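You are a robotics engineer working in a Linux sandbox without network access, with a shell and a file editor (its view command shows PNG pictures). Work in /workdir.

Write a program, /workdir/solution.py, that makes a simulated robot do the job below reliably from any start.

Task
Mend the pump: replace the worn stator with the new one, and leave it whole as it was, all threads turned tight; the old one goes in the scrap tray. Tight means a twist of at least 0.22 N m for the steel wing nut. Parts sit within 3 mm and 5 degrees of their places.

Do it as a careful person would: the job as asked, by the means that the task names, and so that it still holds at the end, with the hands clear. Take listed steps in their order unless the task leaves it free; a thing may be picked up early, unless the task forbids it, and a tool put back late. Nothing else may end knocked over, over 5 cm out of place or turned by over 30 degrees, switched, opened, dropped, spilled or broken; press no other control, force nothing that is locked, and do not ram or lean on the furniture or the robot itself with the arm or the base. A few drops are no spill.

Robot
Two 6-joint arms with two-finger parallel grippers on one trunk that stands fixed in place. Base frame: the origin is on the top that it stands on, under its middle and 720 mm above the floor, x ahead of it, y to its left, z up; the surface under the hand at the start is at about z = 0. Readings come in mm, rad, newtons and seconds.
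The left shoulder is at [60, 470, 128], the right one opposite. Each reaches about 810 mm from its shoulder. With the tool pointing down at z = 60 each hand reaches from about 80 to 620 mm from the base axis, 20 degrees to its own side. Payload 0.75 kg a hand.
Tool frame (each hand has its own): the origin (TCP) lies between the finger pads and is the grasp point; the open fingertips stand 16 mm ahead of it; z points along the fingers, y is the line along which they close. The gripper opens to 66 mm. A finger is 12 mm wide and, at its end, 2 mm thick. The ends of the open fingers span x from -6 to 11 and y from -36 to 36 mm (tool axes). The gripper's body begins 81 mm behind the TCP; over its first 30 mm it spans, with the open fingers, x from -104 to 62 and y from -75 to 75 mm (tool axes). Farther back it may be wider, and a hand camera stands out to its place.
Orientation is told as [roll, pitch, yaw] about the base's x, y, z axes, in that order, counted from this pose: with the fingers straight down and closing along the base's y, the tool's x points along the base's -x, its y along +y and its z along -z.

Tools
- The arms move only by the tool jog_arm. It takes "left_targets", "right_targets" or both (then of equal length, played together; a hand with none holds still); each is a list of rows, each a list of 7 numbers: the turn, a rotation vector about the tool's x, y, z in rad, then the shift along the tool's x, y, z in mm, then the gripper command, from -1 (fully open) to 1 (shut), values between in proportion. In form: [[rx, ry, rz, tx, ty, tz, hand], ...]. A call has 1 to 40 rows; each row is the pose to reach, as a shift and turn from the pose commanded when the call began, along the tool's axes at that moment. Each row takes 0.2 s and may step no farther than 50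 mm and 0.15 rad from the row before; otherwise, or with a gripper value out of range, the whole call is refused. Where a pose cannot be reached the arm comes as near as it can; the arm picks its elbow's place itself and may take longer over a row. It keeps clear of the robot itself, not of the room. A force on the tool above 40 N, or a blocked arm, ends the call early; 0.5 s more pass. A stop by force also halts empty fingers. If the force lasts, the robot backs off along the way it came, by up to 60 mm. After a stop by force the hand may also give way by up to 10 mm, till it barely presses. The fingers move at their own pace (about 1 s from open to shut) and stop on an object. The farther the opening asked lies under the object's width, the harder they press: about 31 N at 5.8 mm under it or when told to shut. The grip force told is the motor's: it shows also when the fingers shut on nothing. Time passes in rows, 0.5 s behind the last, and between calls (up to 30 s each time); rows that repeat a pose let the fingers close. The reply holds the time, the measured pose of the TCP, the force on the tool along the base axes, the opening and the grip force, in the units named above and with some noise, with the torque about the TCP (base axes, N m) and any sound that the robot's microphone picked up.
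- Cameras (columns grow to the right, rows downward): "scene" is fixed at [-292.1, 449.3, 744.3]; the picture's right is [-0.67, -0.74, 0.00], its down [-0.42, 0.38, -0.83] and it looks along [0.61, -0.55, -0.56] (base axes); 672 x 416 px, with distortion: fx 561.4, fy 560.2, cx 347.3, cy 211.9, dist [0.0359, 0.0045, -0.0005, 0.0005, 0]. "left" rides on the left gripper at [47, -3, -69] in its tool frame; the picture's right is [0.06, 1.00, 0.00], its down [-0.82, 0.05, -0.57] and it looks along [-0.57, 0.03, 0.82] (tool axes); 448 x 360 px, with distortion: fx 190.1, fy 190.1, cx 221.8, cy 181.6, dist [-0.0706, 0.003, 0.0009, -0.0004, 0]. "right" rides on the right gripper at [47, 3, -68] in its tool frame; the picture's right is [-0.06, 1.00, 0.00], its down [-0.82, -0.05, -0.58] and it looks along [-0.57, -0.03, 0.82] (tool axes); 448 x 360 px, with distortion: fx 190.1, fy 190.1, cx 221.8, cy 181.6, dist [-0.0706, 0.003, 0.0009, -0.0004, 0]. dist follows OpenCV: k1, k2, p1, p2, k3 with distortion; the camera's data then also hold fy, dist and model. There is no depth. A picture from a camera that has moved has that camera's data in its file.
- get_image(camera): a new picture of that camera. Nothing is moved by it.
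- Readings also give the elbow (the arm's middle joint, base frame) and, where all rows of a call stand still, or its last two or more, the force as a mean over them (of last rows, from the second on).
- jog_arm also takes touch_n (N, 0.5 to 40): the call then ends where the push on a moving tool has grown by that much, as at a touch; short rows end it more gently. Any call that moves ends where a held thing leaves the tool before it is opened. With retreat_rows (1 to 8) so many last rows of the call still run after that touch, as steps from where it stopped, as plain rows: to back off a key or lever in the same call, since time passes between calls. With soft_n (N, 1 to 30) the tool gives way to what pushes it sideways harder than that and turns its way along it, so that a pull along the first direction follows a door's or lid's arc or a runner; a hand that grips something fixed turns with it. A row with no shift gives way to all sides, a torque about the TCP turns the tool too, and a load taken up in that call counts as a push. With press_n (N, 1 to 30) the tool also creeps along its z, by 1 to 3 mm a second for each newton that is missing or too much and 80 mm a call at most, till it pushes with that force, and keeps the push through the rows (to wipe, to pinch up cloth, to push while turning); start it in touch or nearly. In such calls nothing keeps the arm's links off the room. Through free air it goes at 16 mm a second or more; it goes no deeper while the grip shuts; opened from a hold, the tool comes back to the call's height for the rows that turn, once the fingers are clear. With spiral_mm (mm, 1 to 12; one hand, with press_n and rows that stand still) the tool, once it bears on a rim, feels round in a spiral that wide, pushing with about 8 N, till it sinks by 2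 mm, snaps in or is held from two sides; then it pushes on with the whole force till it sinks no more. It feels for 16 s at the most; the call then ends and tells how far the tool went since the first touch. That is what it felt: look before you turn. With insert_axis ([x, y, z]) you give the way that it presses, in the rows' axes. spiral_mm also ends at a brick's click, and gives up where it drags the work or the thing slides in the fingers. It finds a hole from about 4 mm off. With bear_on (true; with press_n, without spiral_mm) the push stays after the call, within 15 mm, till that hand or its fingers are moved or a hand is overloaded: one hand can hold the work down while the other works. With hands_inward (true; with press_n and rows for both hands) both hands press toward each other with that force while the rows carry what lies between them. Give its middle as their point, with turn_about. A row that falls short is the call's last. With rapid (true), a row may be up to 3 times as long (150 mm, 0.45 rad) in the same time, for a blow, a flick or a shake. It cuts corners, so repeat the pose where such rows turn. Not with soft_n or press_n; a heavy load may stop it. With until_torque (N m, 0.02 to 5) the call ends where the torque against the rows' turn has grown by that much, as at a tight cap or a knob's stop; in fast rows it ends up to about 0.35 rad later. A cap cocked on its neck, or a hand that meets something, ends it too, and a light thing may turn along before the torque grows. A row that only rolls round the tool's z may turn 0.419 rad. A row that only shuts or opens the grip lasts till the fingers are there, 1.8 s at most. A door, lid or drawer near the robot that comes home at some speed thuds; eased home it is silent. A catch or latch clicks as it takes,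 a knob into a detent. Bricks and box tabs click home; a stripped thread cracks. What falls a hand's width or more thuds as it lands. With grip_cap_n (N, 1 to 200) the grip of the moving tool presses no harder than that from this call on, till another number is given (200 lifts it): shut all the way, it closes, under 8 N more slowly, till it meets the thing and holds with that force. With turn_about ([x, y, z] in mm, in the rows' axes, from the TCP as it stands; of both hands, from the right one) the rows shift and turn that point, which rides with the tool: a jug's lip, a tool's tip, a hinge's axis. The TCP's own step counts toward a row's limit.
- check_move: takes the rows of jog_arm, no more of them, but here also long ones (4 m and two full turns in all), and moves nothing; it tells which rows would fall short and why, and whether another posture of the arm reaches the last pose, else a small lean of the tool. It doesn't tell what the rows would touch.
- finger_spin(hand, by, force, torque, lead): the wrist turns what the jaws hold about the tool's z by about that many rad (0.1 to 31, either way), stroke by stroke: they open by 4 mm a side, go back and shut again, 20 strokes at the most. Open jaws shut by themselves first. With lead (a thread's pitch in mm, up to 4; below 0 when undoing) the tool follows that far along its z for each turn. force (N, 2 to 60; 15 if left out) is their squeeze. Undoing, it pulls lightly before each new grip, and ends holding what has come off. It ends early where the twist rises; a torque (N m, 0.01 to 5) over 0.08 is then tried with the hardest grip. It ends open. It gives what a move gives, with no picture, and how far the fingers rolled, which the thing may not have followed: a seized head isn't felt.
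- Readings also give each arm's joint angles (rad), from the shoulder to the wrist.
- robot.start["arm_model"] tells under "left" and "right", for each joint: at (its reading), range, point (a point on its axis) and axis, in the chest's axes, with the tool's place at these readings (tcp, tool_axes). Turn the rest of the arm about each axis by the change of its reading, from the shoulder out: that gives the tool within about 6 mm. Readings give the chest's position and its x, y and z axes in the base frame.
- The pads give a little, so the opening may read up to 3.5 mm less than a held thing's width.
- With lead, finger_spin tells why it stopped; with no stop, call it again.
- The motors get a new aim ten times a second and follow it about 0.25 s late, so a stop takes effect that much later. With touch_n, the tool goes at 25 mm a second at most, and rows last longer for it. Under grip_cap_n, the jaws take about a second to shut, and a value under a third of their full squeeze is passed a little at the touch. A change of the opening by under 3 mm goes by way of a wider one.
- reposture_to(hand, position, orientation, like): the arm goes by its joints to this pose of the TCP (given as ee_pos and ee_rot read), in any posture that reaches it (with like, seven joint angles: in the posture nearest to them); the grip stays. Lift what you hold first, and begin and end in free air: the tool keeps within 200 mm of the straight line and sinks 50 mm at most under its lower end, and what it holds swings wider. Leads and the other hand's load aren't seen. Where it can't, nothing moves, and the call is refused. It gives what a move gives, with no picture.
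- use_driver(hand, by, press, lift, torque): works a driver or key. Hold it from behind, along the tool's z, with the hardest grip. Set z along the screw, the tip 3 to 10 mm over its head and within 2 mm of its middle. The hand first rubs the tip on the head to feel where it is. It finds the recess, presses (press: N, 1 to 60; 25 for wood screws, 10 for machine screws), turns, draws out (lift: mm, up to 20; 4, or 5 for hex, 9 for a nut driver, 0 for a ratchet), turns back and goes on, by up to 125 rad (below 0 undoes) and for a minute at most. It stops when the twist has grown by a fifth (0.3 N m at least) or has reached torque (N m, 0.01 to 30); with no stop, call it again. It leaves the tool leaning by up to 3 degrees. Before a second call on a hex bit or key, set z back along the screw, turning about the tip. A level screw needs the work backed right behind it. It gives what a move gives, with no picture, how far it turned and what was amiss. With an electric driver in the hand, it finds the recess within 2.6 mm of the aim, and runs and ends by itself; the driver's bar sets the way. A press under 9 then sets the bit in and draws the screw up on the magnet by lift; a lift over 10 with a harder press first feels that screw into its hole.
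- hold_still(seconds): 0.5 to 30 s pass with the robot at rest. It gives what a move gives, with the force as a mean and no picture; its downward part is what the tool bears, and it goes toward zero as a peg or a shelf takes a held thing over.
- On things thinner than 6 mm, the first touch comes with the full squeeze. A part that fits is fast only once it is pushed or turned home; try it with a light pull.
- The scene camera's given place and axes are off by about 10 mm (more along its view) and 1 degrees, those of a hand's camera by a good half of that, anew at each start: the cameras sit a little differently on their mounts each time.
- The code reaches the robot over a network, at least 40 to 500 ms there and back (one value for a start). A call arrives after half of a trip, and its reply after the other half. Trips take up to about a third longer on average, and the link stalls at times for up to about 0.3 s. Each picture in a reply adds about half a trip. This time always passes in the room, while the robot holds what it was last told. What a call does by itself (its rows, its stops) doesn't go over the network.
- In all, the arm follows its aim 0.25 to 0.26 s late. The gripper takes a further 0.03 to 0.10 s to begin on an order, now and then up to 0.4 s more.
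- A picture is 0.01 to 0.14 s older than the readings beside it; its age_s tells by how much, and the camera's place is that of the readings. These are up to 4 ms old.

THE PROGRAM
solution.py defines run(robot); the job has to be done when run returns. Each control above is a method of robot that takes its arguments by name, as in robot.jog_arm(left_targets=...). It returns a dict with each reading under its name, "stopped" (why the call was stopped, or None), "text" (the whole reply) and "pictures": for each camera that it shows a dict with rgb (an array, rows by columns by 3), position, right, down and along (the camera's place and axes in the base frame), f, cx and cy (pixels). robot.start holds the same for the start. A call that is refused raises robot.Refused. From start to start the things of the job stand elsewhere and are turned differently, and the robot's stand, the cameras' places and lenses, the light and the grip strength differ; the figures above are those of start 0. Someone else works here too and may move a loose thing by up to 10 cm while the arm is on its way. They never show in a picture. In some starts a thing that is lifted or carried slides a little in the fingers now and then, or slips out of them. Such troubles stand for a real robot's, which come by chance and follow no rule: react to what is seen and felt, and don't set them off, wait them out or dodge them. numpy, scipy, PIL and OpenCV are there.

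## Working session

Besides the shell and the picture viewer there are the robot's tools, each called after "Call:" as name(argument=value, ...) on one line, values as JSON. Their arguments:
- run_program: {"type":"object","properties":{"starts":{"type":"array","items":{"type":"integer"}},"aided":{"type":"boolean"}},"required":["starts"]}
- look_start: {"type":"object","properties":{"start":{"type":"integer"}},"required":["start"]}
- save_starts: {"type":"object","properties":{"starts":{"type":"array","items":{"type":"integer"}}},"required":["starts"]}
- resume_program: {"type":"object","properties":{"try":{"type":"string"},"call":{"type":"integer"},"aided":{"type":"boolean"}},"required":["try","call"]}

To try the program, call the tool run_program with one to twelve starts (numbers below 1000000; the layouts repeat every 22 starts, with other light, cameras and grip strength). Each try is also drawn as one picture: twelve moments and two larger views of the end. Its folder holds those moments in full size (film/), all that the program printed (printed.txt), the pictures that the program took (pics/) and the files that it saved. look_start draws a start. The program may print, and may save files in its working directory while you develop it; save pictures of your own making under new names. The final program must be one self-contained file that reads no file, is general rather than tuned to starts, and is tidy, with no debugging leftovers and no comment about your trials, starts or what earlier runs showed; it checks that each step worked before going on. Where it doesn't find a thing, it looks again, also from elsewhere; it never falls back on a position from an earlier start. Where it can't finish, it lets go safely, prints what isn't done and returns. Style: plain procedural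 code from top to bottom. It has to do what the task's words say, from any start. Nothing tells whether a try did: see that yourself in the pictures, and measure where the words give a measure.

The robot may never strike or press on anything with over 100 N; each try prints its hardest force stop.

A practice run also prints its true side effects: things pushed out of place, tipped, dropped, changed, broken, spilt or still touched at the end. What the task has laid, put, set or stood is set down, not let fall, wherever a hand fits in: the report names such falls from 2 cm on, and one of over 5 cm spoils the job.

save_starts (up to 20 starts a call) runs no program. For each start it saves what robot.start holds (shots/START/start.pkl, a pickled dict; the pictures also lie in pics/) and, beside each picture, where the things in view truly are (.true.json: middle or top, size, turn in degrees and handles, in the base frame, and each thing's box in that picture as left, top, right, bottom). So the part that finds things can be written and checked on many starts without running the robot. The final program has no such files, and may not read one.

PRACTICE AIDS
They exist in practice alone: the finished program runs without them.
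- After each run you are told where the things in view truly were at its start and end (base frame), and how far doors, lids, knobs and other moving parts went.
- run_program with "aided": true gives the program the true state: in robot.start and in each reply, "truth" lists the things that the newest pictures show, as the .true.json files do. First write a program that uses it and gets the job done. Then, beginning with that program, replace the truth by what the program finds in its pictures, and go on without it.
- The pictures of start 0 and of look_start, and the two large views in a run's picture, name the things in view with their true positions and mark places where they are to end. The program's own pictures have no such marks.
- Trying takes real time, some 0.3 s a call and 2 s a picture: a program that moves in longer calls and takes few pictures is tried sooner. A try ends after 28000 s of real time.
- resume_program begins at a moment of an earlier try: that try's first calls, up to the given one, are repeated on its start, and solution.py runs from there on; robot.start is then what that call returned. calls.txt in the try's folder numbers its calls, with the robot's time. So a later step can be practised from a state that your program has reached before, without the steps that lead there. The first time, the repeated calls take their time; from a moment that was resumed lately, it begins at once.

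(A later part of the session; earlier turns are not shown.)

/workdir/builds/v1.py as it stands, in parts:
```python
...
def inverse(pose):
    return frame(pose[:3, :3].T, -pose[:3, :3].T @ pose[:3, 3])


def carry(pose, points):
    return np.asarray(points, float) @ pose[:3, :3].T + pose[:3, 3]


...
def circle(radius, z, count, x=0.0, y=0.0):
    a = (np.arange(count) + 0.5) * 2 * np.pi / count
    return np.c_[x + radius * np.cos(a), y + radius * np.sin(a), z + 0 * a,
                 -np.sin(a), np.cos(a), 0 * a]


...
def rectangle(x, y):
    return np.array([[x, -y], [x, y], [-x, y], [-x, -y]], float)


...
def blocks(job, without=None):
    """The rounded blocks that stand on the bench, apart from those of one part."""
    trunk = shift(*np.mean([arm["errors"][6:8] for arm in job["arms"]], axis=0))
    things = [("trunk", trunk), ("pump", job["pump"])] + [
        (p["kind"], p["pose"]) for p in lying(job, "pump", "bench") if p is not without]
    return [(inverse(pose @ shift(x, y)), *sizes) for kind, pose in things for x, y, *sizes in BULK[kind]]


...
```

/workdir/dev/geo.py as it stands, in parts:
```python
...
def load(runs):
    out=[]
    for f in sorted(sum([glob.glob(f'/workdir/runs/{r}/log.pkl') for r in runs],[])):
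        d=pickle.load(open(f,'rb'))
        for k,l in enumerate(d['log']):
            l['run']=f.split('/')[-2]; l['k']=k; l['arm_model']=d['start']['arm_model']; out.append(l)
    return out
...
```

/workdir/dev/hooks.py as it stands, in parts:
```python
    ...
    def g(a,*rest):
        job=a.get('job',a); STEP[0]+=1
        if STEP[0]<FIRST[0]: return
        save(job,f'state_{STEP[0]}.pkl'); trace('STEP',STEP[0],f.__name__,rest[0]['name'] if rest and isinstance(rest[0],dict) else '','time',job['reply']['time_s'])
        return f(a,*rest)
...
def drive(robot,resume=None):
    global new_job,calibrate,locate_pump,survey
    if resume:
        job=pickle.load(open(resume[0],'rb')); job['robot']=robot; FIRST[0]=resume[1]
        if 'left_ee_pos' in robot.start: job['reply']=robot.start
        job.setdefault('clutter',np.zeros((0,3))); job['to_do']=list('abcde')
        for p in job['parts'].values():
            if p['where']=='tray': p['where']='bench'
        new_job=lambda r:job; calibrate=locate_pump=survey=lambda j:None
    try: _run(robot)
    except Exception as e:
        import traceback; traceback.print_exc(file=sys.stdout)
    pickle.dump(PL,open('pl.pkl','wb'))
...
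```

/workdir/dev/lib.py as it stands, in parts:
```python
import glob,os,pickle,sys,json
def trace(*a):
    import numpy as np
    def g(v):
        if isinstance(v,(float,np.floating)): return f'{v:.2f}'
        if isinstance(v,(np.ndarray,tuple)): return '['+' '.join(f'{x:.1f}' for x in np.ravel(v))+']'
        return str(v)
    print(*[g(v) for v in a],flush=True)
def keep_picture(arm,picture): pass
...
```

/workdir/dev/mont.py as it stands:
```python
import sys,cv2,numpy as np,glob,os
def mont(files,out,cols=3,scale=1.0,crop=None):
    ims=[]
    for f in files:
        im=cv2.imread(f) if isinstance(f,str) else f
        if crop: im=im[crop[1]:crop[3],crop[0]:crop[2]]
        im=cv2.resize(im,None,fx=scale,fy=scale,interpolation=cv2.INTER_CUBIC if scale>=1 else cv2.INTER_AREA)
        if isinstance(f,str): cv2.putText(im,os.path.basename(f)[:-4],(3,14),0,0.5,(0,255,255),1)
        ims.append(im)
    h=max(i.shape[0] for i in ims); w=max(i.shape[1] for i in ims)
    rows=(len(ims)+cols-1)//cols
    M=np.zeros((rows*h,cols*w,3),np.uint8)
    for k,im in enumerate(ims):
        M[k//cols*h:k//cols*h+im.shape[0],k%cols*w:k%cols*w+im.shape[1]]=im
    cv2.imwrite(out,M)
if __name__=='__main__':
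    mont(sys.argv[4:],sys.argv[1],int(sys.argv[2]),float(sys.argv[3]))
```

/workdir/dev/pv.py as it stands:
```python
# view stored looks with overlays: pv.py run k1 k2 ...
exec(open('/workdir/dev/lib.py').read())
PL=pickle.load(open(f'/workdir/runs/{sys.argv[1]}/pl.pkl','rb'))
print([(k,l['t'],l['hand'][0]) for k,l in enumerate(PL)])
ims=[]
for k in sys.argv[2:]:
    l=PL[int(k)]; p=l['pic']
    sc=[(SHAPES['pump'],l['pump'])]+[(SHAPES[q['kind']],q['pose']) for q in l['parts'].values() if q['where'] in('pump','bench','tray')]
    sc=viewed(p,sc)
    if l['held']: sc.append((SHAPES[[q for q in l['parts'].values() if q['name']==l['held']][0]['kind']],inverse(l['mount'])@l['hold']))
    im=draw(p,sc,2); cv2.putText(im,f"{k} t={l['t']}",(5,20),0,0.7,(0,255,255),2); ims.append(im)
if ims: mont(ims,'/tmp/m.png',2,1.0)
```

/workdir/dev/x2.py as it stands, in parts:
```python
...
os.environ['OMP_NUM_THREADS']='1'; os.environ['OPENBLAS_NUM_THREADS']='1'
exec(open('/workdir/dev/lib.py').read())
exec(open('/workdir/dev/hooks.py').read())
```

```bash
cd /workdir
python3 - <<'E'
p='/workdir/dev/lib.py'; s=open(p).read()
s=s.replace("    print(*[g(v) for v in a],flush=True)","    print(*[g(v) for v in a],flush=True,file=TRACE[0])").replace("def trace(*a):","TRACE=[sys.stdout]\ndef trace(*a):",1)
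open(p,'w').write(s)
p='/workdir/dev/hooks.py'; s=open(p).read()
s=s.replace("    global new_job,calibrate,locate_pump,survey\n","    global new_job,calibrate,locate_pump,survey\n    TRACE[0]=open('trace.txt','w')\n")
open(p,'w').write(s)
E
cat > dev/rep.py <<'E'
# anomalies in traces: rep.py runs/026*
import sys,re,os
import numpy as np
for d in sys.argv[1:]:
    f=d+'/trace.txt' if os.path.exists(d+'/trace.txt') else d+'/printed.txt'
    L=open(f).read().splitlines(); print('==',d); step=''
    looks=[];rec=[];held=[];rooms=[];tq=[]
    for i,l in enumerate(L):
        w=l.split()
        if not w: continue
        if w[0]=='STEP': step=w[1]; continue
        flag=False
        if w[0]=='!!' or 'slipped' in l or 'Stopped' in l: flag=True
        if w[0]=='mount' and float(w[2])<0.8: flag=True
        if w[0]=='look' and 'too little' not in l:
            looks.append(float(w[3])); flag=float(w[3])<0.62
        m=re.match(r'\s+recognise (.*?) (\d+) (\d\.\d\d)',l)
        if m:
            rec.append(float(m[3])); flag=float(m[3])<0.66 and step!=''
        m=re.match(r'\s+held (.*?) (True|False) (\d\.\d\d) \[(.*?)\] \[(.*?)\]',l)
        if m:
            held.append(float(m[3])); flag=float(m[3])<0.68 or np.abs(np.array(m[5].split(),float)).max()>3
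        if w[0]=='travel':
            r=float(re.search(r'room (\S+)',l)[1]); rooms.append(r); flag=r<10
        if w[0]=='enter': flag=not l.strip().startswith('enter [0.0 0.0]') or ('enter' in ' '.join(L[i+1:i+25]))
        if l.strip().startswith('at grip'): flag=abs(float(w[2]))>2.5 or abs(float(w[3]))>3 or abs(float(w[4]))>2.8
        if l.strip().startswith('set down'): flag=abs(float(w[2]))>3
        if w[0]=='tstroke': flag=abs(float(w[4])-14.3)>2
        if w[0]=='stroke': flag=abs(float(w[3])-14.3)>2
        if w[0]=='turned': tq.append(float(w[1]))
        if flag: print(f'  s{step}:{i}',l.strip()[:210])
    print('  min look %.2f rec %.2f held %.2f room %.1f'%(min(looks+[9]),min([r for r in rec if r>0.6]+[9]),min(held+[9]),min(rooms+[99])),'turned',tq)
E
python3 dev/rep.py runs/026*
```

```text
== runs/026_start107
  s2:110 at grip -0.02 -0.01 -3.14 T[277, -112] foot 140 yaw -90 tilt 0
  s2:139 held right wing nut False 0.40 [0.2 -0.1 21.6] [-0.0 -0.1 1.5] at [274.9 -115.2 173.9]
  s2:140 held right wing nut True 0.80 [-1.4 -0.3 18.1] [-3.2 -1.3 -0.2] at [273.4 -115.5 177.4]
  min look 0.77 rec 0.73 held 0.40 room 16.9 turned [4.92, 1.29, 0.49]
== runs/026_start108
  s1:82 set down 3.06 T[358, 94] foot 1 yaw -61 tilt 1
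  s8:387 held outlet flange False 0.47 [2.8 0.1 45.2] [0.5 -0.7 0.0] at [104.0 -209.6 29.7]
  s10:499 held left wing nut False 0.87 [0.3 0.0 18.7] [-0.4 -0.2 5.9] at [277.8 10.1 179.6]
  min look 0.75 rec 0.62 held 0.47 room 14.7 turned [4.34, 1.53, 0.47]
== runs/026_start109
  s6:294 recognise new stator 1 0.32 [179.7 155.6 -0.2] 0.00
  s7:356 at grip -2.70 0.69 -1.20 T[148, 10] foot 0 yaw -61 tilt 0
  s9:442 recognise right wing nut 1 0.65 [141.3 -119.4 0.3] -179.27
  s10:511 held left wing nut False 0.80 [-0.5 0.2 22.5] [-0.3 -0.4 -5.6] at [274.2 14.8 185.9]
  s10:547 recognise left wing nut 1 0.45 [272.3 13.2 140.4] 41.13
  min look 0.69 rec 0.65 held 0.75 room 12.4 turned [3.85, 1.67, 0.46]
== runs/026_start110
  s3:163 at grip 0.38 0.31 -2.83 T[277, 0] foot 128 yaw -90 tilt 0
  s6:290 look left False 0.60 [0.0 -0.1 -0.3] [-0.4 1.3 -0.6]
  s9:448 recognise right wing nut 1 0.05 [152.1 -119.0 0.2] -179.70
  s9:449 recognise right wing nut 3 0.12 [151.3 -117.0 0.2] 122.35
  s9:450 !! MISSING right wing nut [151.4 -118.8 0.2] new stator [277, -1, 80] yaw -114 tilt 0; pump seal ring [278, 0, 122] yaw -75 tilt 0; pump outlet flange [277, -1, 154] yaw -90 tilt 0; steel wing nut [153, 117, 12
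  s9:451 recognise right wing nut 12 0.33 [236.5 -159.7 0.0] 25.72
  s9:455 recognise right wing nut 11 0.65 [197.2 -77.0 -0.0] 15.52
  s9:456 travel right [148.3 -139.4 250.4] [197.1 -76.4 69.5] head 105.52 room 8.27 slack 164.60
  s9:459 recognise right wing nut 1 0.57 [197.3 -76.1 -0.0] 9.19
  s9:466 at grip 4.98 -0.69 40.94 T[193, -80] foot 0 yaw -90 tilt 0
  s9:470 at grip 1.30 -1.46 41.55 T[193, -80] foot 0 yaw -90 tilt 0
  s9:474 at grip 1.90 -0.85 41.54 T[193, -80] foot 0 yaw -90 tilt 0
  s9:486 travel right [198.0 -76.3 47.5] [198.0 -76.3 225.0] [281.8 -56.9 225.0] [281.8 -56.9 199.9] head 116.09 room -11.53 slack 65.36
  s10:524 look left False 0.36 [0.0 0.2 -0.1] [0.6 -0.9 1.7]
  s10:526 recognise left wing nut 1 0.63 [156.0 121.6 0.0] -28.91
  min look 0.36 rec 0.63 held 0.75 room -11.5 turned [4.74, 1.9, 0.45]
== runs/026_start111
  s10:476 recognise left wing nut 1 0.00 [362.9 92.2 -0.0] 30.44
  s10:477 recognise left wing nut 3 0.03 [370.2 102.0 -0.0] 30.58
  s10:478 !! MISSING left wing nut [362.9 92.3 -0.0] new stator [278, -49, 80] yaw -72 tilt 0; pump seal ring [277, -51, 122] yaw -90 tilt 0; pump outlet flange [278, -50, 154] yaw -90 tilt 0; steel wing nut [415, 122, 1
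  min look 0.68 rec 0.68 held 0.74 room 19.2 turned [4.61, 2.21, 0.46]
== runs/026_start112
  s1:54 at grip 0.53 -1.13 -6.50 T[277, 12] foot 140 yaw -90 tilt 0
  s2:136 held right wing nut False 0.56 [0.3 0.3 24.0] [0.5 -0.4 -0.2] at [276.2 -109.2 170.6]
  s2:137 held right wing nut True 0.67 [-2.0 -0.5 19.6] [-3.8 -1.4 -0.2] at [273.8 -109.5 175.1]
  s10:516 held left wing nut False 0.57 [0.1 0.2 20.3] [0.2 0.6 5.8] at [272.7 16.8 162.6]
  s10:517 held left wing nut True 0.69 [-1.6 -0.1 21.9] [-4.4 0.3 8.1] at [274.3 16.1 161.0]
  s11:566 at grip -0.00 -1.28 -3.39 T[277, 12] foot 140 yaw 120 tilt 0
  min look 0.71 rec 0.63 held 0.56 room 17.3 turned [4.58, 1.68, 0.48]
== runs/026_start113
  s1:56 at grip -0.26 -0.18 -3.08 T[277, 62] foot 140 yaw -90 tilt 0
  s4:221 at grip -0.01 -0.16 -3.06 T[277, 0] foot 116 yaw -90 tilt 0
  s4:224 at grip 0.22 -0.15 -4.27 T[277, 0] foot 116 yaw -90 tilt 0
  s5:287 held worn stator False 0.52 [4.7 -0.2 71.5] [-0.1 -0.2 0.0] at [317.7 -266.3 93.5]
  s8:433 at grip -0.49 0.20 -3.80 T[422, -82] foot 0 yaw -90 tilt 0
  s10:550 held left wing nut False 0.57 [0.7 0.5 20.9] [-0.1 1.0 5.5] at [277.5 62.7 180.4]
  s10:551 held left wing nut True 0.79 [0.7 -0.1 21.1] [0.3 0.3 9.1] at [277.4 62.2 180.1]
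  min look 0.72 rec 0.69 held 0.52 room 10.5 turned [4.16, 1.88, 0.46]
== runs/026_start114
  s8:405 recognise outlet flange 1 0.09 [431.9 -71.8 0.8] 1.29
  s8:406 recognise outlet flange 3 0.24 [421.9 -60.7 0.9] 20.42
  s8:407 !! MISSING outlet flange [431.3 -71.2 0.8] new stator [278, -50, 80] yaw -76 tilt 0; pump outlet flange [402, -65, 26] yaw -89 tilt 0; steel wing nut [375, 94, 12] yaw -61 tilt 0; steel wing nut [142, -132, 12]
  s11:673 recognise left wing nut 1 0.55 [275.2 11.7 139.1] 52.01
  min look 0.73 rec 0.72 held 0.75 room 13.9 turned [5.99, 0.48, 0.44]
```

```bash
cd /workdir; sed -n 445,530p runs/026_start110/printed.txt | cut -c1-330 | grep -v "tstroke\|tug"; python3 dev/pv.py 026_start110 | tr ')' '\n' | awk -F, '$3>600 && $3<800' | tr '\n' ' '
```

```text
      lower [0.6 4.0] F [0.6 1.0 0.6] borne -0.20
      lower [0.9 1.0] F [-0.4 0.1 1.6] borne 0.90
      lower [1.0 -0.3] F [-0.3 0.2 0.2] borne -0.60
    look right too little of the pump
    recognise right wing nut 1 0.05 [152.1 -119.0 0.2] -179.70
    recognise right wing nut 3 0.12 [151.3 -117.0 0.2] 122.35
!! MISSING right wing nut [151.4 -118.8 0.2] new stator [277, -1, 80] yaw -114 tilt 0; pump seal ring [278, 0, 122] yaw -75 tilt 0; pump outlet flange [277, -1, 154] yaw -90 tilt 0; steel wing nut [153, 117, 12] yaw -120 tilt 0; steel wing nut [193, -80, 12] yaw -90 tilt 0; worn stator [218, -251, 40] yaw -91 tilt 0; scrap tray 
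    recognise right wing nut 12 0.33 [236.5 -159.7 0.0] 25.72
    travel right [151.1 -119.2 49.5] [151.1 -119.2 120.0] [147.7 -138.4 250.0] [147.7 -138.4 250.0] head 79.29 room 10.96 slack 131.19
      arrived None [0.3 -1.9 -1.4] aim-read [-0.2 2.0 6.5] droop 0.00
    look right False 0.90 [0.0 0.1 0.1] [0.7 0.3 0.4]
    recognise right wing nut 11 0.65 [197.2 -77.0 -0.0] 15.52
    travel right [148.3 -139.4 250.4] [197.1 -76.4 69.5] head 105.52 room 8.27 slack 164.60
      arrived None [-1.5 1.5 10.9] aim-read [1.6 -1.6 -6.0] droop 0.00
    look right too little of the pump
    recognise right wing nut 1 0.57 [197.3 -76.1 -0.0] 9.19
    recognise right wing nut 3 0.71 [199.3 -75.6 0.0] 1.45
      lower [0.5 18.4] F [0.2 -0.2 2.3] borne 1.40
      lower [3.9 14.7] F [-2.6 -0.9 9.4] borne 7.80
    look right too little of the pump
    recognise right wing nut 1 0.71 [199.5 -75.4 0.1] 1.32
      lower [5.0 40.9] F [-5.5 -4.3 20.0] borne 10.60
    at grip 4.98 -0.69 40.94 T[193, -80] foot 0 yaw -90 tilt 0
      lower [5.5 51.8] F [0.3 -0.3 0.5] borne 2.30
      lower [1.1 42.3] F [-0.7 -0.8 3.7] borne 5.50
      lower [2.0 41.5] F [-4.8 -8.8 15.0] borne 14.05
    at grip 1.30 -1.46 41.55 T[193, -80] foot 0 yaw -90 tilt 0
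      lower [5.2 57.7] F [-0.2 0.6 0.8] borne 1.10
      lower [1.0 48.2] F [0.2 2.3 1.6] borne 1.90
      lower [2.1 41.5] F [-3.2 -3.9 12.0] borne 11.35
    at grip 1.90 -0.85 41.54 T[193, -80] foot 0 yaw -90 tilt 0
      lower [6.7 52.4] F [0.4 0.9 1.5] borne 2.50
      lower [0.7 41.3] F [-0.5 0.2 0.8] borne 1.80
      lower [1.7 31.3] F [-2.2 -0.2 3.6] borne 3.70
      lower [2.1 21.2] F [-4.0 -0.3 5.1] borne 4.30
      lower [3.9 6.0] F [-0.4 -0.6 0.4] borne -1.80
      lower [3.0 4.3] F [0.9 0.7 1.4] borne 0.60
      lower [0.8 1.4] F [0.2 0.6 1.0] borne 0.20
      lower [0.7 -1.1] F [0.7 0.7 0.2] borne -0.70
    at grip -0.68 0.30 -1.13 T[193, -80] foot 0 yaw -90 tilt 0
    look right too little of the pump
    held right wing nut False 0.78 [-0.2 -0.0 21.3] [-0.4 -0.4 -0.1] at [198.0 -76.2 26.3]
    travel right [198.0 -76.3 47.5] [198.0 -76.3 225.0] [281.8 -56.9 225.0] [281.8 -56.9 199.9] head 116.09 room -11.53 slack 65.36
      arrived None [-0.8 0.8 9.1] aim-read [0.8 -0.9 -4.1] droop 0.00
    look right False 0.74 [-0.3 -0.2 -0.1] [-1.2 1.2 -0.5]
    held right wing nut False 0.81 [-0.9 0.1 22.4] [-0.0 0.3 -0.2] at [280.0 -54.5 185.8]
      lower [0.1 8.0] F [1.9 1.5 0.7] borne 0.20
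      lower [0.2 0.1] F [1.5 3.3 1.0] borne 0.40
    look right False 0.72 [-0.2 -0.1 0.1] [-0.3 0.6 -0.1]
    held right wing nut False 0.75 [-1.2 0.0 22.7] [0.3 0.2 0.2] at [281.5 -56.1 162.3]
      lower [0.2 6.1] F [0.8 3.1 1.0] borne 0.00
      lower [0.2 1.2] F [1.4 3.1 1.7] borne 0.70
      lower [0.4 1.2] F [1.1 2.5 3.7] borne 2.70
      lower [0.5 1.1] F [1.7 1.9 3.5] borne 2.50
      lower [0.5 1.1] F [1.1 2.3 6.4] borne 5.40
      lower [0.4 1.1] F [0.4 0.8 7.0] borne 6.00
      lower [0.4 1.0] F [0.2 1.6 10.4] borne 9.40
    enter [0.0 0.0] 148.45 [0.4 1.0] T[278, -64] foot 151 yaw -65 tilt 1
    look right False 0.75 [0.2 0.2 0.1] [0.7 -1.6 -0.1]
    recognise right wing nut 1 0.75 [281.5 -56.8 140.4] 163.96
    left [281.5 -56.8 140.4] 163.96 [1.2 -0.4 -0.1 0.4 0.8 7.7] T[277, -62] foot 141 yaw 72 tilt 0
STEP 10 transfer left wing nut time 782.40
    travel right [280.9 -57.1 206.0] [280.9 -57.1 225.0] [229.8 -299.9 298.1] [229.8 -299.9 298.1] head 68.75 room 24.45 slack 165.36
      arrived None [0.8 0.0 5.6] aim-read [-0.8 0.1 -0.7] droop 0.00
    travel left [229.6 301.0 303.1] [229.6 301.0 303.1] [155.1 121.7 120.0] [155.1 121.7 69.5] head -117.79 room 29.12 slack 203.29
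      arrived None [3.5 -2.1 9.7] aim-read [-3.5 2.1 -4.6] droop 0.00
    look left False 0.36 [0.0 0.2 -0.1] [0.6 -0.9 1.7]
    look left True 0.75 [-0.3 0.4 -0.6] [1.9 -4.5 2.1]
    recognise left wing nut 1 0.63 [156.0 121.6 0.0] -28.91
      lower [0.5 20.2] F [0.8 -0.1 0.5] borne -0.90
      lower [0.5 9.1] F [0.9 -0.5 1.3] borne 0.35
      lower [0.4 4.3] F [0.0 -0.1 1.3] borne 0.00
, (53, 606.2, 'r' , (54, 611.8, 'r' , (55, 644.9, 'r' , (56, 654.4, 'r' , (57, 657.8, 'r' , (58, 685.3, 'r' , (59, 691.3, 'r' , (60, 694.1, 'r' , (61, 782.4, 'r' , (62, 792.2, 'l' , (63, 799.0, 'l' 
```

```bash
cd /workdir; python3 dev/pv.py 026_start110 | tr ')' '\n' | awk -F, '$3>570 && $3<660' | tr '\n' ' '; python3 dev/pv.py 026_start110 51 52 53 54 > /dev/null; python3 - <<'E'
import cv2
im=cv2.imread('/tmp/m.png'); cv2.imwrite('/tmp/m.png',cv2.resize(im,None,fx=0.7,fy=0.7,interpolation=cv2.INTER_AREA))
E
sed -n 436,444p runs/026_start110/printed.txt | cut -c1-200
```

```text
, (50, 575.1, 'r' , (51, 578.9, 'r' , (52, 597.0, 'r' , (53, 606.2, 'r' , (54, 611.8, 'r' , (55, 644.9, 'r' , (56, 654.4, 'r' , (57, 657.8, 'r'     recognise outlet flange 1 0.79 [280.1 5.2 127.8] 1.40
    seated [-0.1 -0.0 -0.2] T[277, -1] foot 128 yaw -90 tilt 0
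STEP 9 transfer right wing nut time 597.00
    travel right [281.7 5.7 219.3] [281.7 5.7 234.2] [151.0 -118.3 260.0] [151.0 -118.3 69.6] head 91.54 room 21.90 slack 212.72
      arrived None [1.4 1.5 10.2] aim-read [-1.4 -1.5 -5.3] droop 0.00
    look right too little of the pump
    recognise right wing nut 1 0.70 [151.4 -118.8 0.2] -178.27
      lower [1.0 17.6] F [-0.1 1.3 0.8] borne 0.00
      lower [0.2 7.9] F [-0.4 -0.3 0.1] borne -0.70
```

View /tmp/m.png

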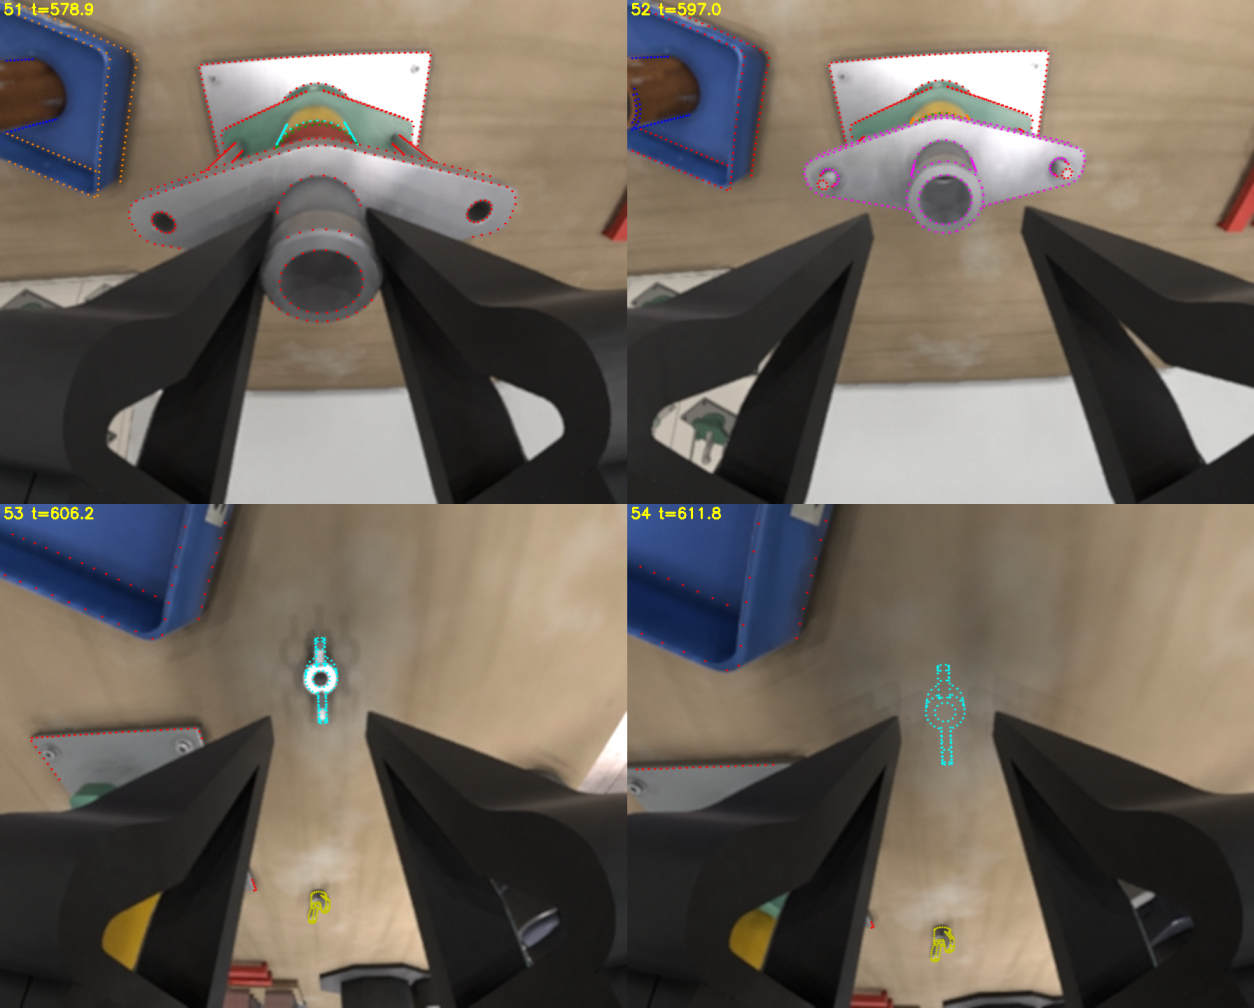

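```bash
cd /workdir; sed -n 281,292p runs/025_start103/calls.txt | tr '\n' ';'; echo; for s in 107 108 112 113; do echo == $s; grep -n "held \|STEP\|  enter\|set down" runs/026_start$s/printed.txt | grep -B2 -A3 "True" | cut -c1-150; done
```

```text
281 483.9 s jog_arm;282 485.7 s jog_arm;283 486.8 s jog_arm;284 487.9 s jog_arm;285 488.0 s get_image;286 491.6 s jog_arm;287 493.2 s jog_arm;288 494.3 s jog_arm;289 495.4 s jog_arm;290 497.2 s jog_arm;291 497.3 s get_image;292 498.5 s jog_arm;
== 107
93:STEP 2 transfer right wing nut time 166.10
140:    held right wing nut False 0.40 [0.2 -0.1 21.6] [-0.0 -0.1 1.5] at [274.9 -115.2 173.9]
141:    held right wing nut True 0.80 [-1.4 -0.3 18.1] [-3.2 -1.3 -0.2] at [273.4 -115.5 177.4]
146:    held right wing nut False 0.91 [-0.7 -0.1 17.9] [-0.7 -0.1 0.1] at [395.1 -134.9 50.0]
153:    set down 0.77 T[397, -134] foot 1 yaw -120 tilt 0
156:STEP 3 transfer outlet flange time 295.30
== 108
370:STEP 8 transfer outlet flange time 632.40
388:    held outlet flange False 0.47 [2.8 0.1 45.2] [0.5 -0.7 0.0] at [104.0 -209.6 29.7]
389:    held outlet flange True 0.84 [2.5 0.0 57.9] [0.2 -0.7 -0.1] at [104.1 -209.5 17.0]
393:    held outlet flange False 0.84 [2.5 -0.1 57.9] [-0.1 0.1 0.1] at [274.8 -49.4 178.7]
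401:    held outlet flange False 0.83 [2.5 -0.1 58.0] [0.0 0.0 0.0] at [275.9 -53.9 162.8]
411:    enter [0.0 0.0] 127.19 [0.7 -0.8] T[277, -51] foot 128 yaw -90 tilt 0
== 112
99:STEP 2 transfer right wing nut time 185.80
137:    held right wing nut False 0.56 [0.3 0.3 24.0] [0.5 -0.4 -0.2] at [276.2 -109.2 170.6]
138:    held right wing nut True 0.67 [-2.0 -0.5 19.6] [-3.8 -1.4 -0.2] at [273.8 -109.5 175.1]
143:    held right wing nut False 0.77 [-1.7 -0.4 19.9] [-0.5 -0.1 0.1] at [145.2 -117.9 49.4]
150:    set down 1.09 T[147, -125] foot 1 yaw -90 tilt 0
153:STEP 3 transfer outlet flange time 312.70
--
505:    held left wing nut False 0.84 [-0.3 0.1 20.3] [0.1 -0.4 0.0] at [275.4 20.0 182.2]
517:    held left wing nut False 0.57 [0.1 0.2 20.3] [0.2 0.6 5.8] at [272.7 16.8 162.6]
518:    held left wing nut True 0.69 [-1.6 -0.1 21.9] [-4.4 0.3 8.1] at [274.3 16.1 161.0]
526:    enter [0.0 0.0] 146.18 [1.0 -1.3] T[277, 12] foot 147 yaw -14 tilt 0
547:STEP 11 tighten_in_turn  time 898.30
== 113
276:    held worn stator False 0.93 [4.6 -0.1 69.4] [0.9 -0.6 0.0] at [275.0 1.3 152.0]
288:    held worn stator False 0.52 [4.7 -0.2 71.5] [-0.1 -0.2 0.0] at [317.7 -266.3 93.5]
289:    held worn stator True 0.91 [4.5 -0.1 74.5] [0.2 -0.2 -0.0] at [318.0 -266.0 90.5]
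302:    set down 0.38 T[323, -267] foot 4 yaw -114 tilt 0
314:STEP 6 transfer new stator time 482.40
337:    held new stator False 0.89 [7.0 0.0 70.2] [0.2 0.3 -0.0] at [210.0 215.1 30.6]
--
547:    held left wing nut False 0.87 [0.5 -0.2 20.6] [0.1 0.4 0.1] at [372.6 133.6 28.8]
551:    held left wing nut False 0.57 [0.7 0.5 20.9] [-0.1 1.0 5.5] at [277.5 62.7 180.4]
552:    held left wing nut True 0.79 [0.7 -0.1 21.1] [0.3 0.3 9.1] at [277.4 62.2 180.1]
557:    held left wing nut False 0.81 [0.7 -0.1 21.1] [0.3 0.2 0.1] at [273.1 63.7 163.3]
565:    enter [0.0 0.0] 148.04 [1.0 0.5] T[277, 62] foot 147 yaw 3 tilt 0
584:STEP 11 tighten_in_turn  time 917.40
```

```bash
cd /workdir; cat > dev/holds.py <<'E'
import sys,re,os
for d in sys.argv[1:]:
    f=d+'/trace.txt' if os.path.exists(d+'/trace.txt') else d+'/printed.txt'
    out=''
    for l in open(f):
        if l.startswith('STEP'): out+=' |'+l.split()[1]+':'
        m=re.match(r'\s+held (.*?) (True|False) (\d\.\d\d) \[(.*?)\] \[(.*?)\]',l)
        if m and float(m[3])>0.6: x,y,z=m[4].split(); out+=f' {float(z):.0f}'
        if l.startswith('!! LOST'): out+=' LOST'
        if l.startswith('!! MISS'): out+=' MOVED'
    print(d[5:],out)
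E
python3 dev/holds.py runs/023* runs/026*; grep -h "SOUND\|STOPPED" runs/026*/printed.txt | head
```

```text
023_start0  |1: 21 21 |2: 19 19 |3: 42 42 |4: 24 24 |5: 70 70 |6: 70 71 71 |7: 24 24 24 |8: 42 42 42 |9: 22 22 22 |10: 22 22 22 |11:
023_start5  |1: 19 19 |2: 20 21 |3: 42 42 |4: 22 22 |5: 71 71 |6: 72 72 72 |7: 22 23 23 |8: 42 42 42 |9: 21 21 21 |10: 21 21 21 |11:
026_start107  |1: 21 21 |2: 18 18 |3: 42 42 |4: 24 24 |5: 72 72 |6: 71 71 71 |7: 24 24 24 |8: 43 43 43 |9: 21 21 21 |10: 20 20 21 |11:
026_start108  |1: 18 17 |2: 23 24 |3: 42 42 |4: 21 22 |5: 70 71 |6: 70 70 70 |7: 22 22 22 |8: 58 58 58 |9: 23 23 23 |10: 18 19 19 |11:
026_start109  |1: 19 18 |2: 21 23 |3: 43 43 |4: 23 23 |5: 72 72 |6: 70 70 70 |7: 25 25 25 |8: 43 43 43 |9: 21 22 22 |10: 22 22 22 |11:
026_start110  |1: 20 20 |2: 21 21 |3: 41 41 |4: 24 24 |5: 70 70 |6: 72 72 72 |7: 24 24 24 |8: 42 42 42 |9: MOVED 21 22 23 |10: 22 22 22 |11:
026_start111  |1: 20 19 |2: 20 21 |3: 43 44 |4: 22 22 |5: 71 71 |6: 70 70 70 |7: 23 23 23 |8: 41 40 40 |9: 21 21 21 |10: MOVED 22 22 22 |11:
026_start112  |1: 19 20 |2: 20 20 |3: 42 42 |4: 22 22 |5: 72 72 |6: 69 69 69 |7: 24 24 24 |8: 42 42 42 |9: 20 21 20 |10: 20 20 22 |11:
026_start113  |1: 20 19 |2: 20 21 |3: 40 40 |4: 24 24 |5: 69 74 |6: 70 70 70 |7: 21 21 21 |8: 41 41 41 |9: 23 23 23 |10: 21 21 21 |11:
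026_start114  |1: 20 18 |2: 21 21 |3: 43 42 |4: 22 23 |5: 72 72 |6: 71 71 71 |7: 23 23 23 |8: MOVED 40 40 40 |9: 24 24 25 |10: 21 22 22 |11:
```

```bash
cd /workdir; cat > /tmp/cl.py <<'E'
exec(open('/workdir/dev/lib.py').read())
ims=[]
for d in sys.argv[1:]:
    j=pickle.load(open(d+'/state_6.pkl','rb'))
    im=np.full((330,480,3),255,np.uint8)
    P=lambda p:(int(240-p[1]*0.5),int(310-p[0]*0.5))
    for c in j['clutter']: cv2.circle(im,P(c),3,(0,0,255),-1)
    for back,hx,hy,r,top in blocks(j):
        T=inverse(back); pts=carry(T,np.c_[rectangle(hx+r*0.85,hy+r*0.85),np.zeros(4)])
        cv2.polylines(im,[np.array([P(p) for p in pts])],True,(255,0,0),1)
    cv2.putText(im,d[-12:],(3,14),0,0.5,(0,0,0),1); ims.append(im)
mont(ims,'/tmp/m.png',3,1.0)
E
python3 /tmp/cl.py runs/026* runs/023_start0; grep -h "parking" runs/026*/printed.txt runs/023*/printed.txt | awk '{printf "%s %s,%s | ", $2,$3,$4} NR%4==0{print ""}'
```

```text
128.43 [193.4,93.4 | 131.91 [394.7,-137.0 | 124.72 [95.0,-109.5 | 128.27 [345.7,-220.4 | 
130.09 [360.5,89.9 | 131.45 [142.2,-123.8 | 122.50 [105.3,-207.4 | 131.57 [143.6,8.2 | 
129.88 [356.2,95.4 | 131.50 [140.4,-120.8 | 121.82 [428.4,-84.5 | 131.93 [140.3,11.2 | 
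128.95 [157.3,122.3 | 128.09 [151.1,-117.9 | 121.12 [425.9,-63.2 | 116.20 [104.9,-191.1 | 
130.09 [360.7,92.6 | 130.73 [145.0,-135.6 | 124.68 [169.1,-231.6 | 131.05 [144.8,8.4 | 
130.09 [356.7,99.2 | 131.45 [143.3,-119.4 | 123.13 [419.0,-92.1 | 131.77 [141.7,12.6 | 
130.45 [369.7,134.0 | 129.16 [166.4,-118.6 | 121.13 [418.3,-81.8 | 124.23 [141.9,61.4 | 
128.91 [370.9,94.2 | 130.75 [144.0,-134.9 | 118.39 [431.7,-73.5 | 131.06 [143.3,9.1 | 
128.95 [154.3,122.4 | 127.81 [144.0,-117.6 | 121.05 [419.6,-67.7 | 116.96 [96.5,-190.0 | 
130.55 [383.4,115.1 | 129.28 [163.9,-121.6 | 120.51 [91.3,-156.5 | 124.89 [404.5,-77.2 | 
```

View /tmp/m.png

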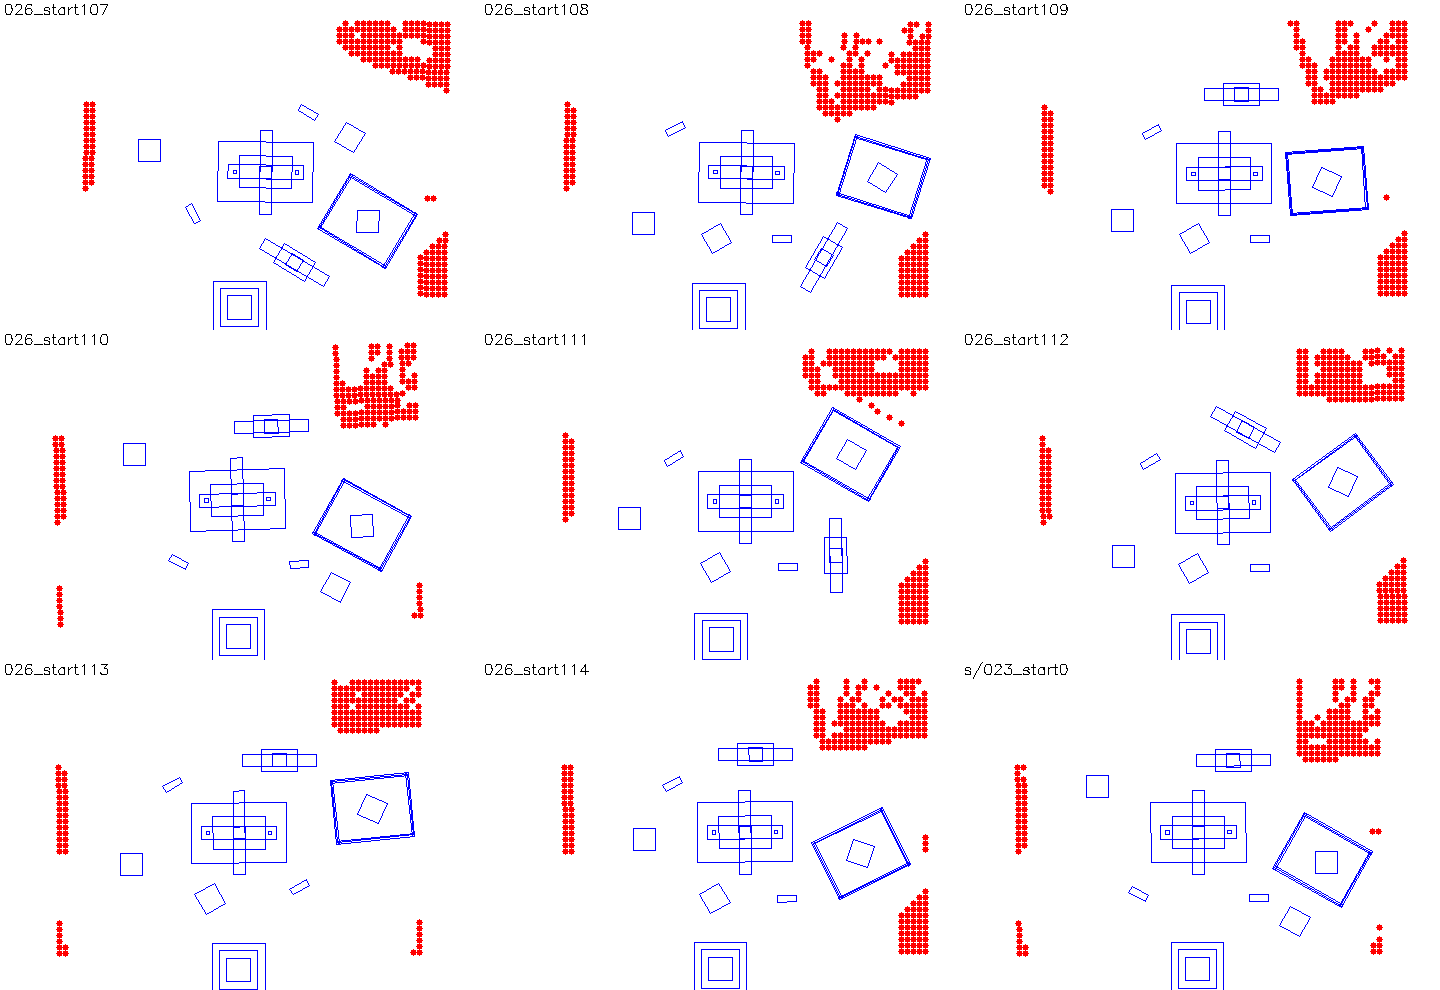

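```bash
cd /workdir; ls; wc -l src/*.py
```

```text
builds
dev
pics
runs
shots
solution.py
src
start0
  101 src/a_geom.py
   57 src/b_shapes.py
  112 src/c_parts.py
  177 src/d_fit.py
  293 src/e_arm.py
  124 src/f1_find.py
  187 src/f2_see.py
  150 src/g_room.py
  300 src/h_handle.py
  144 src/i_nuts.py
  169 src/j_job.py
 1814 total
```

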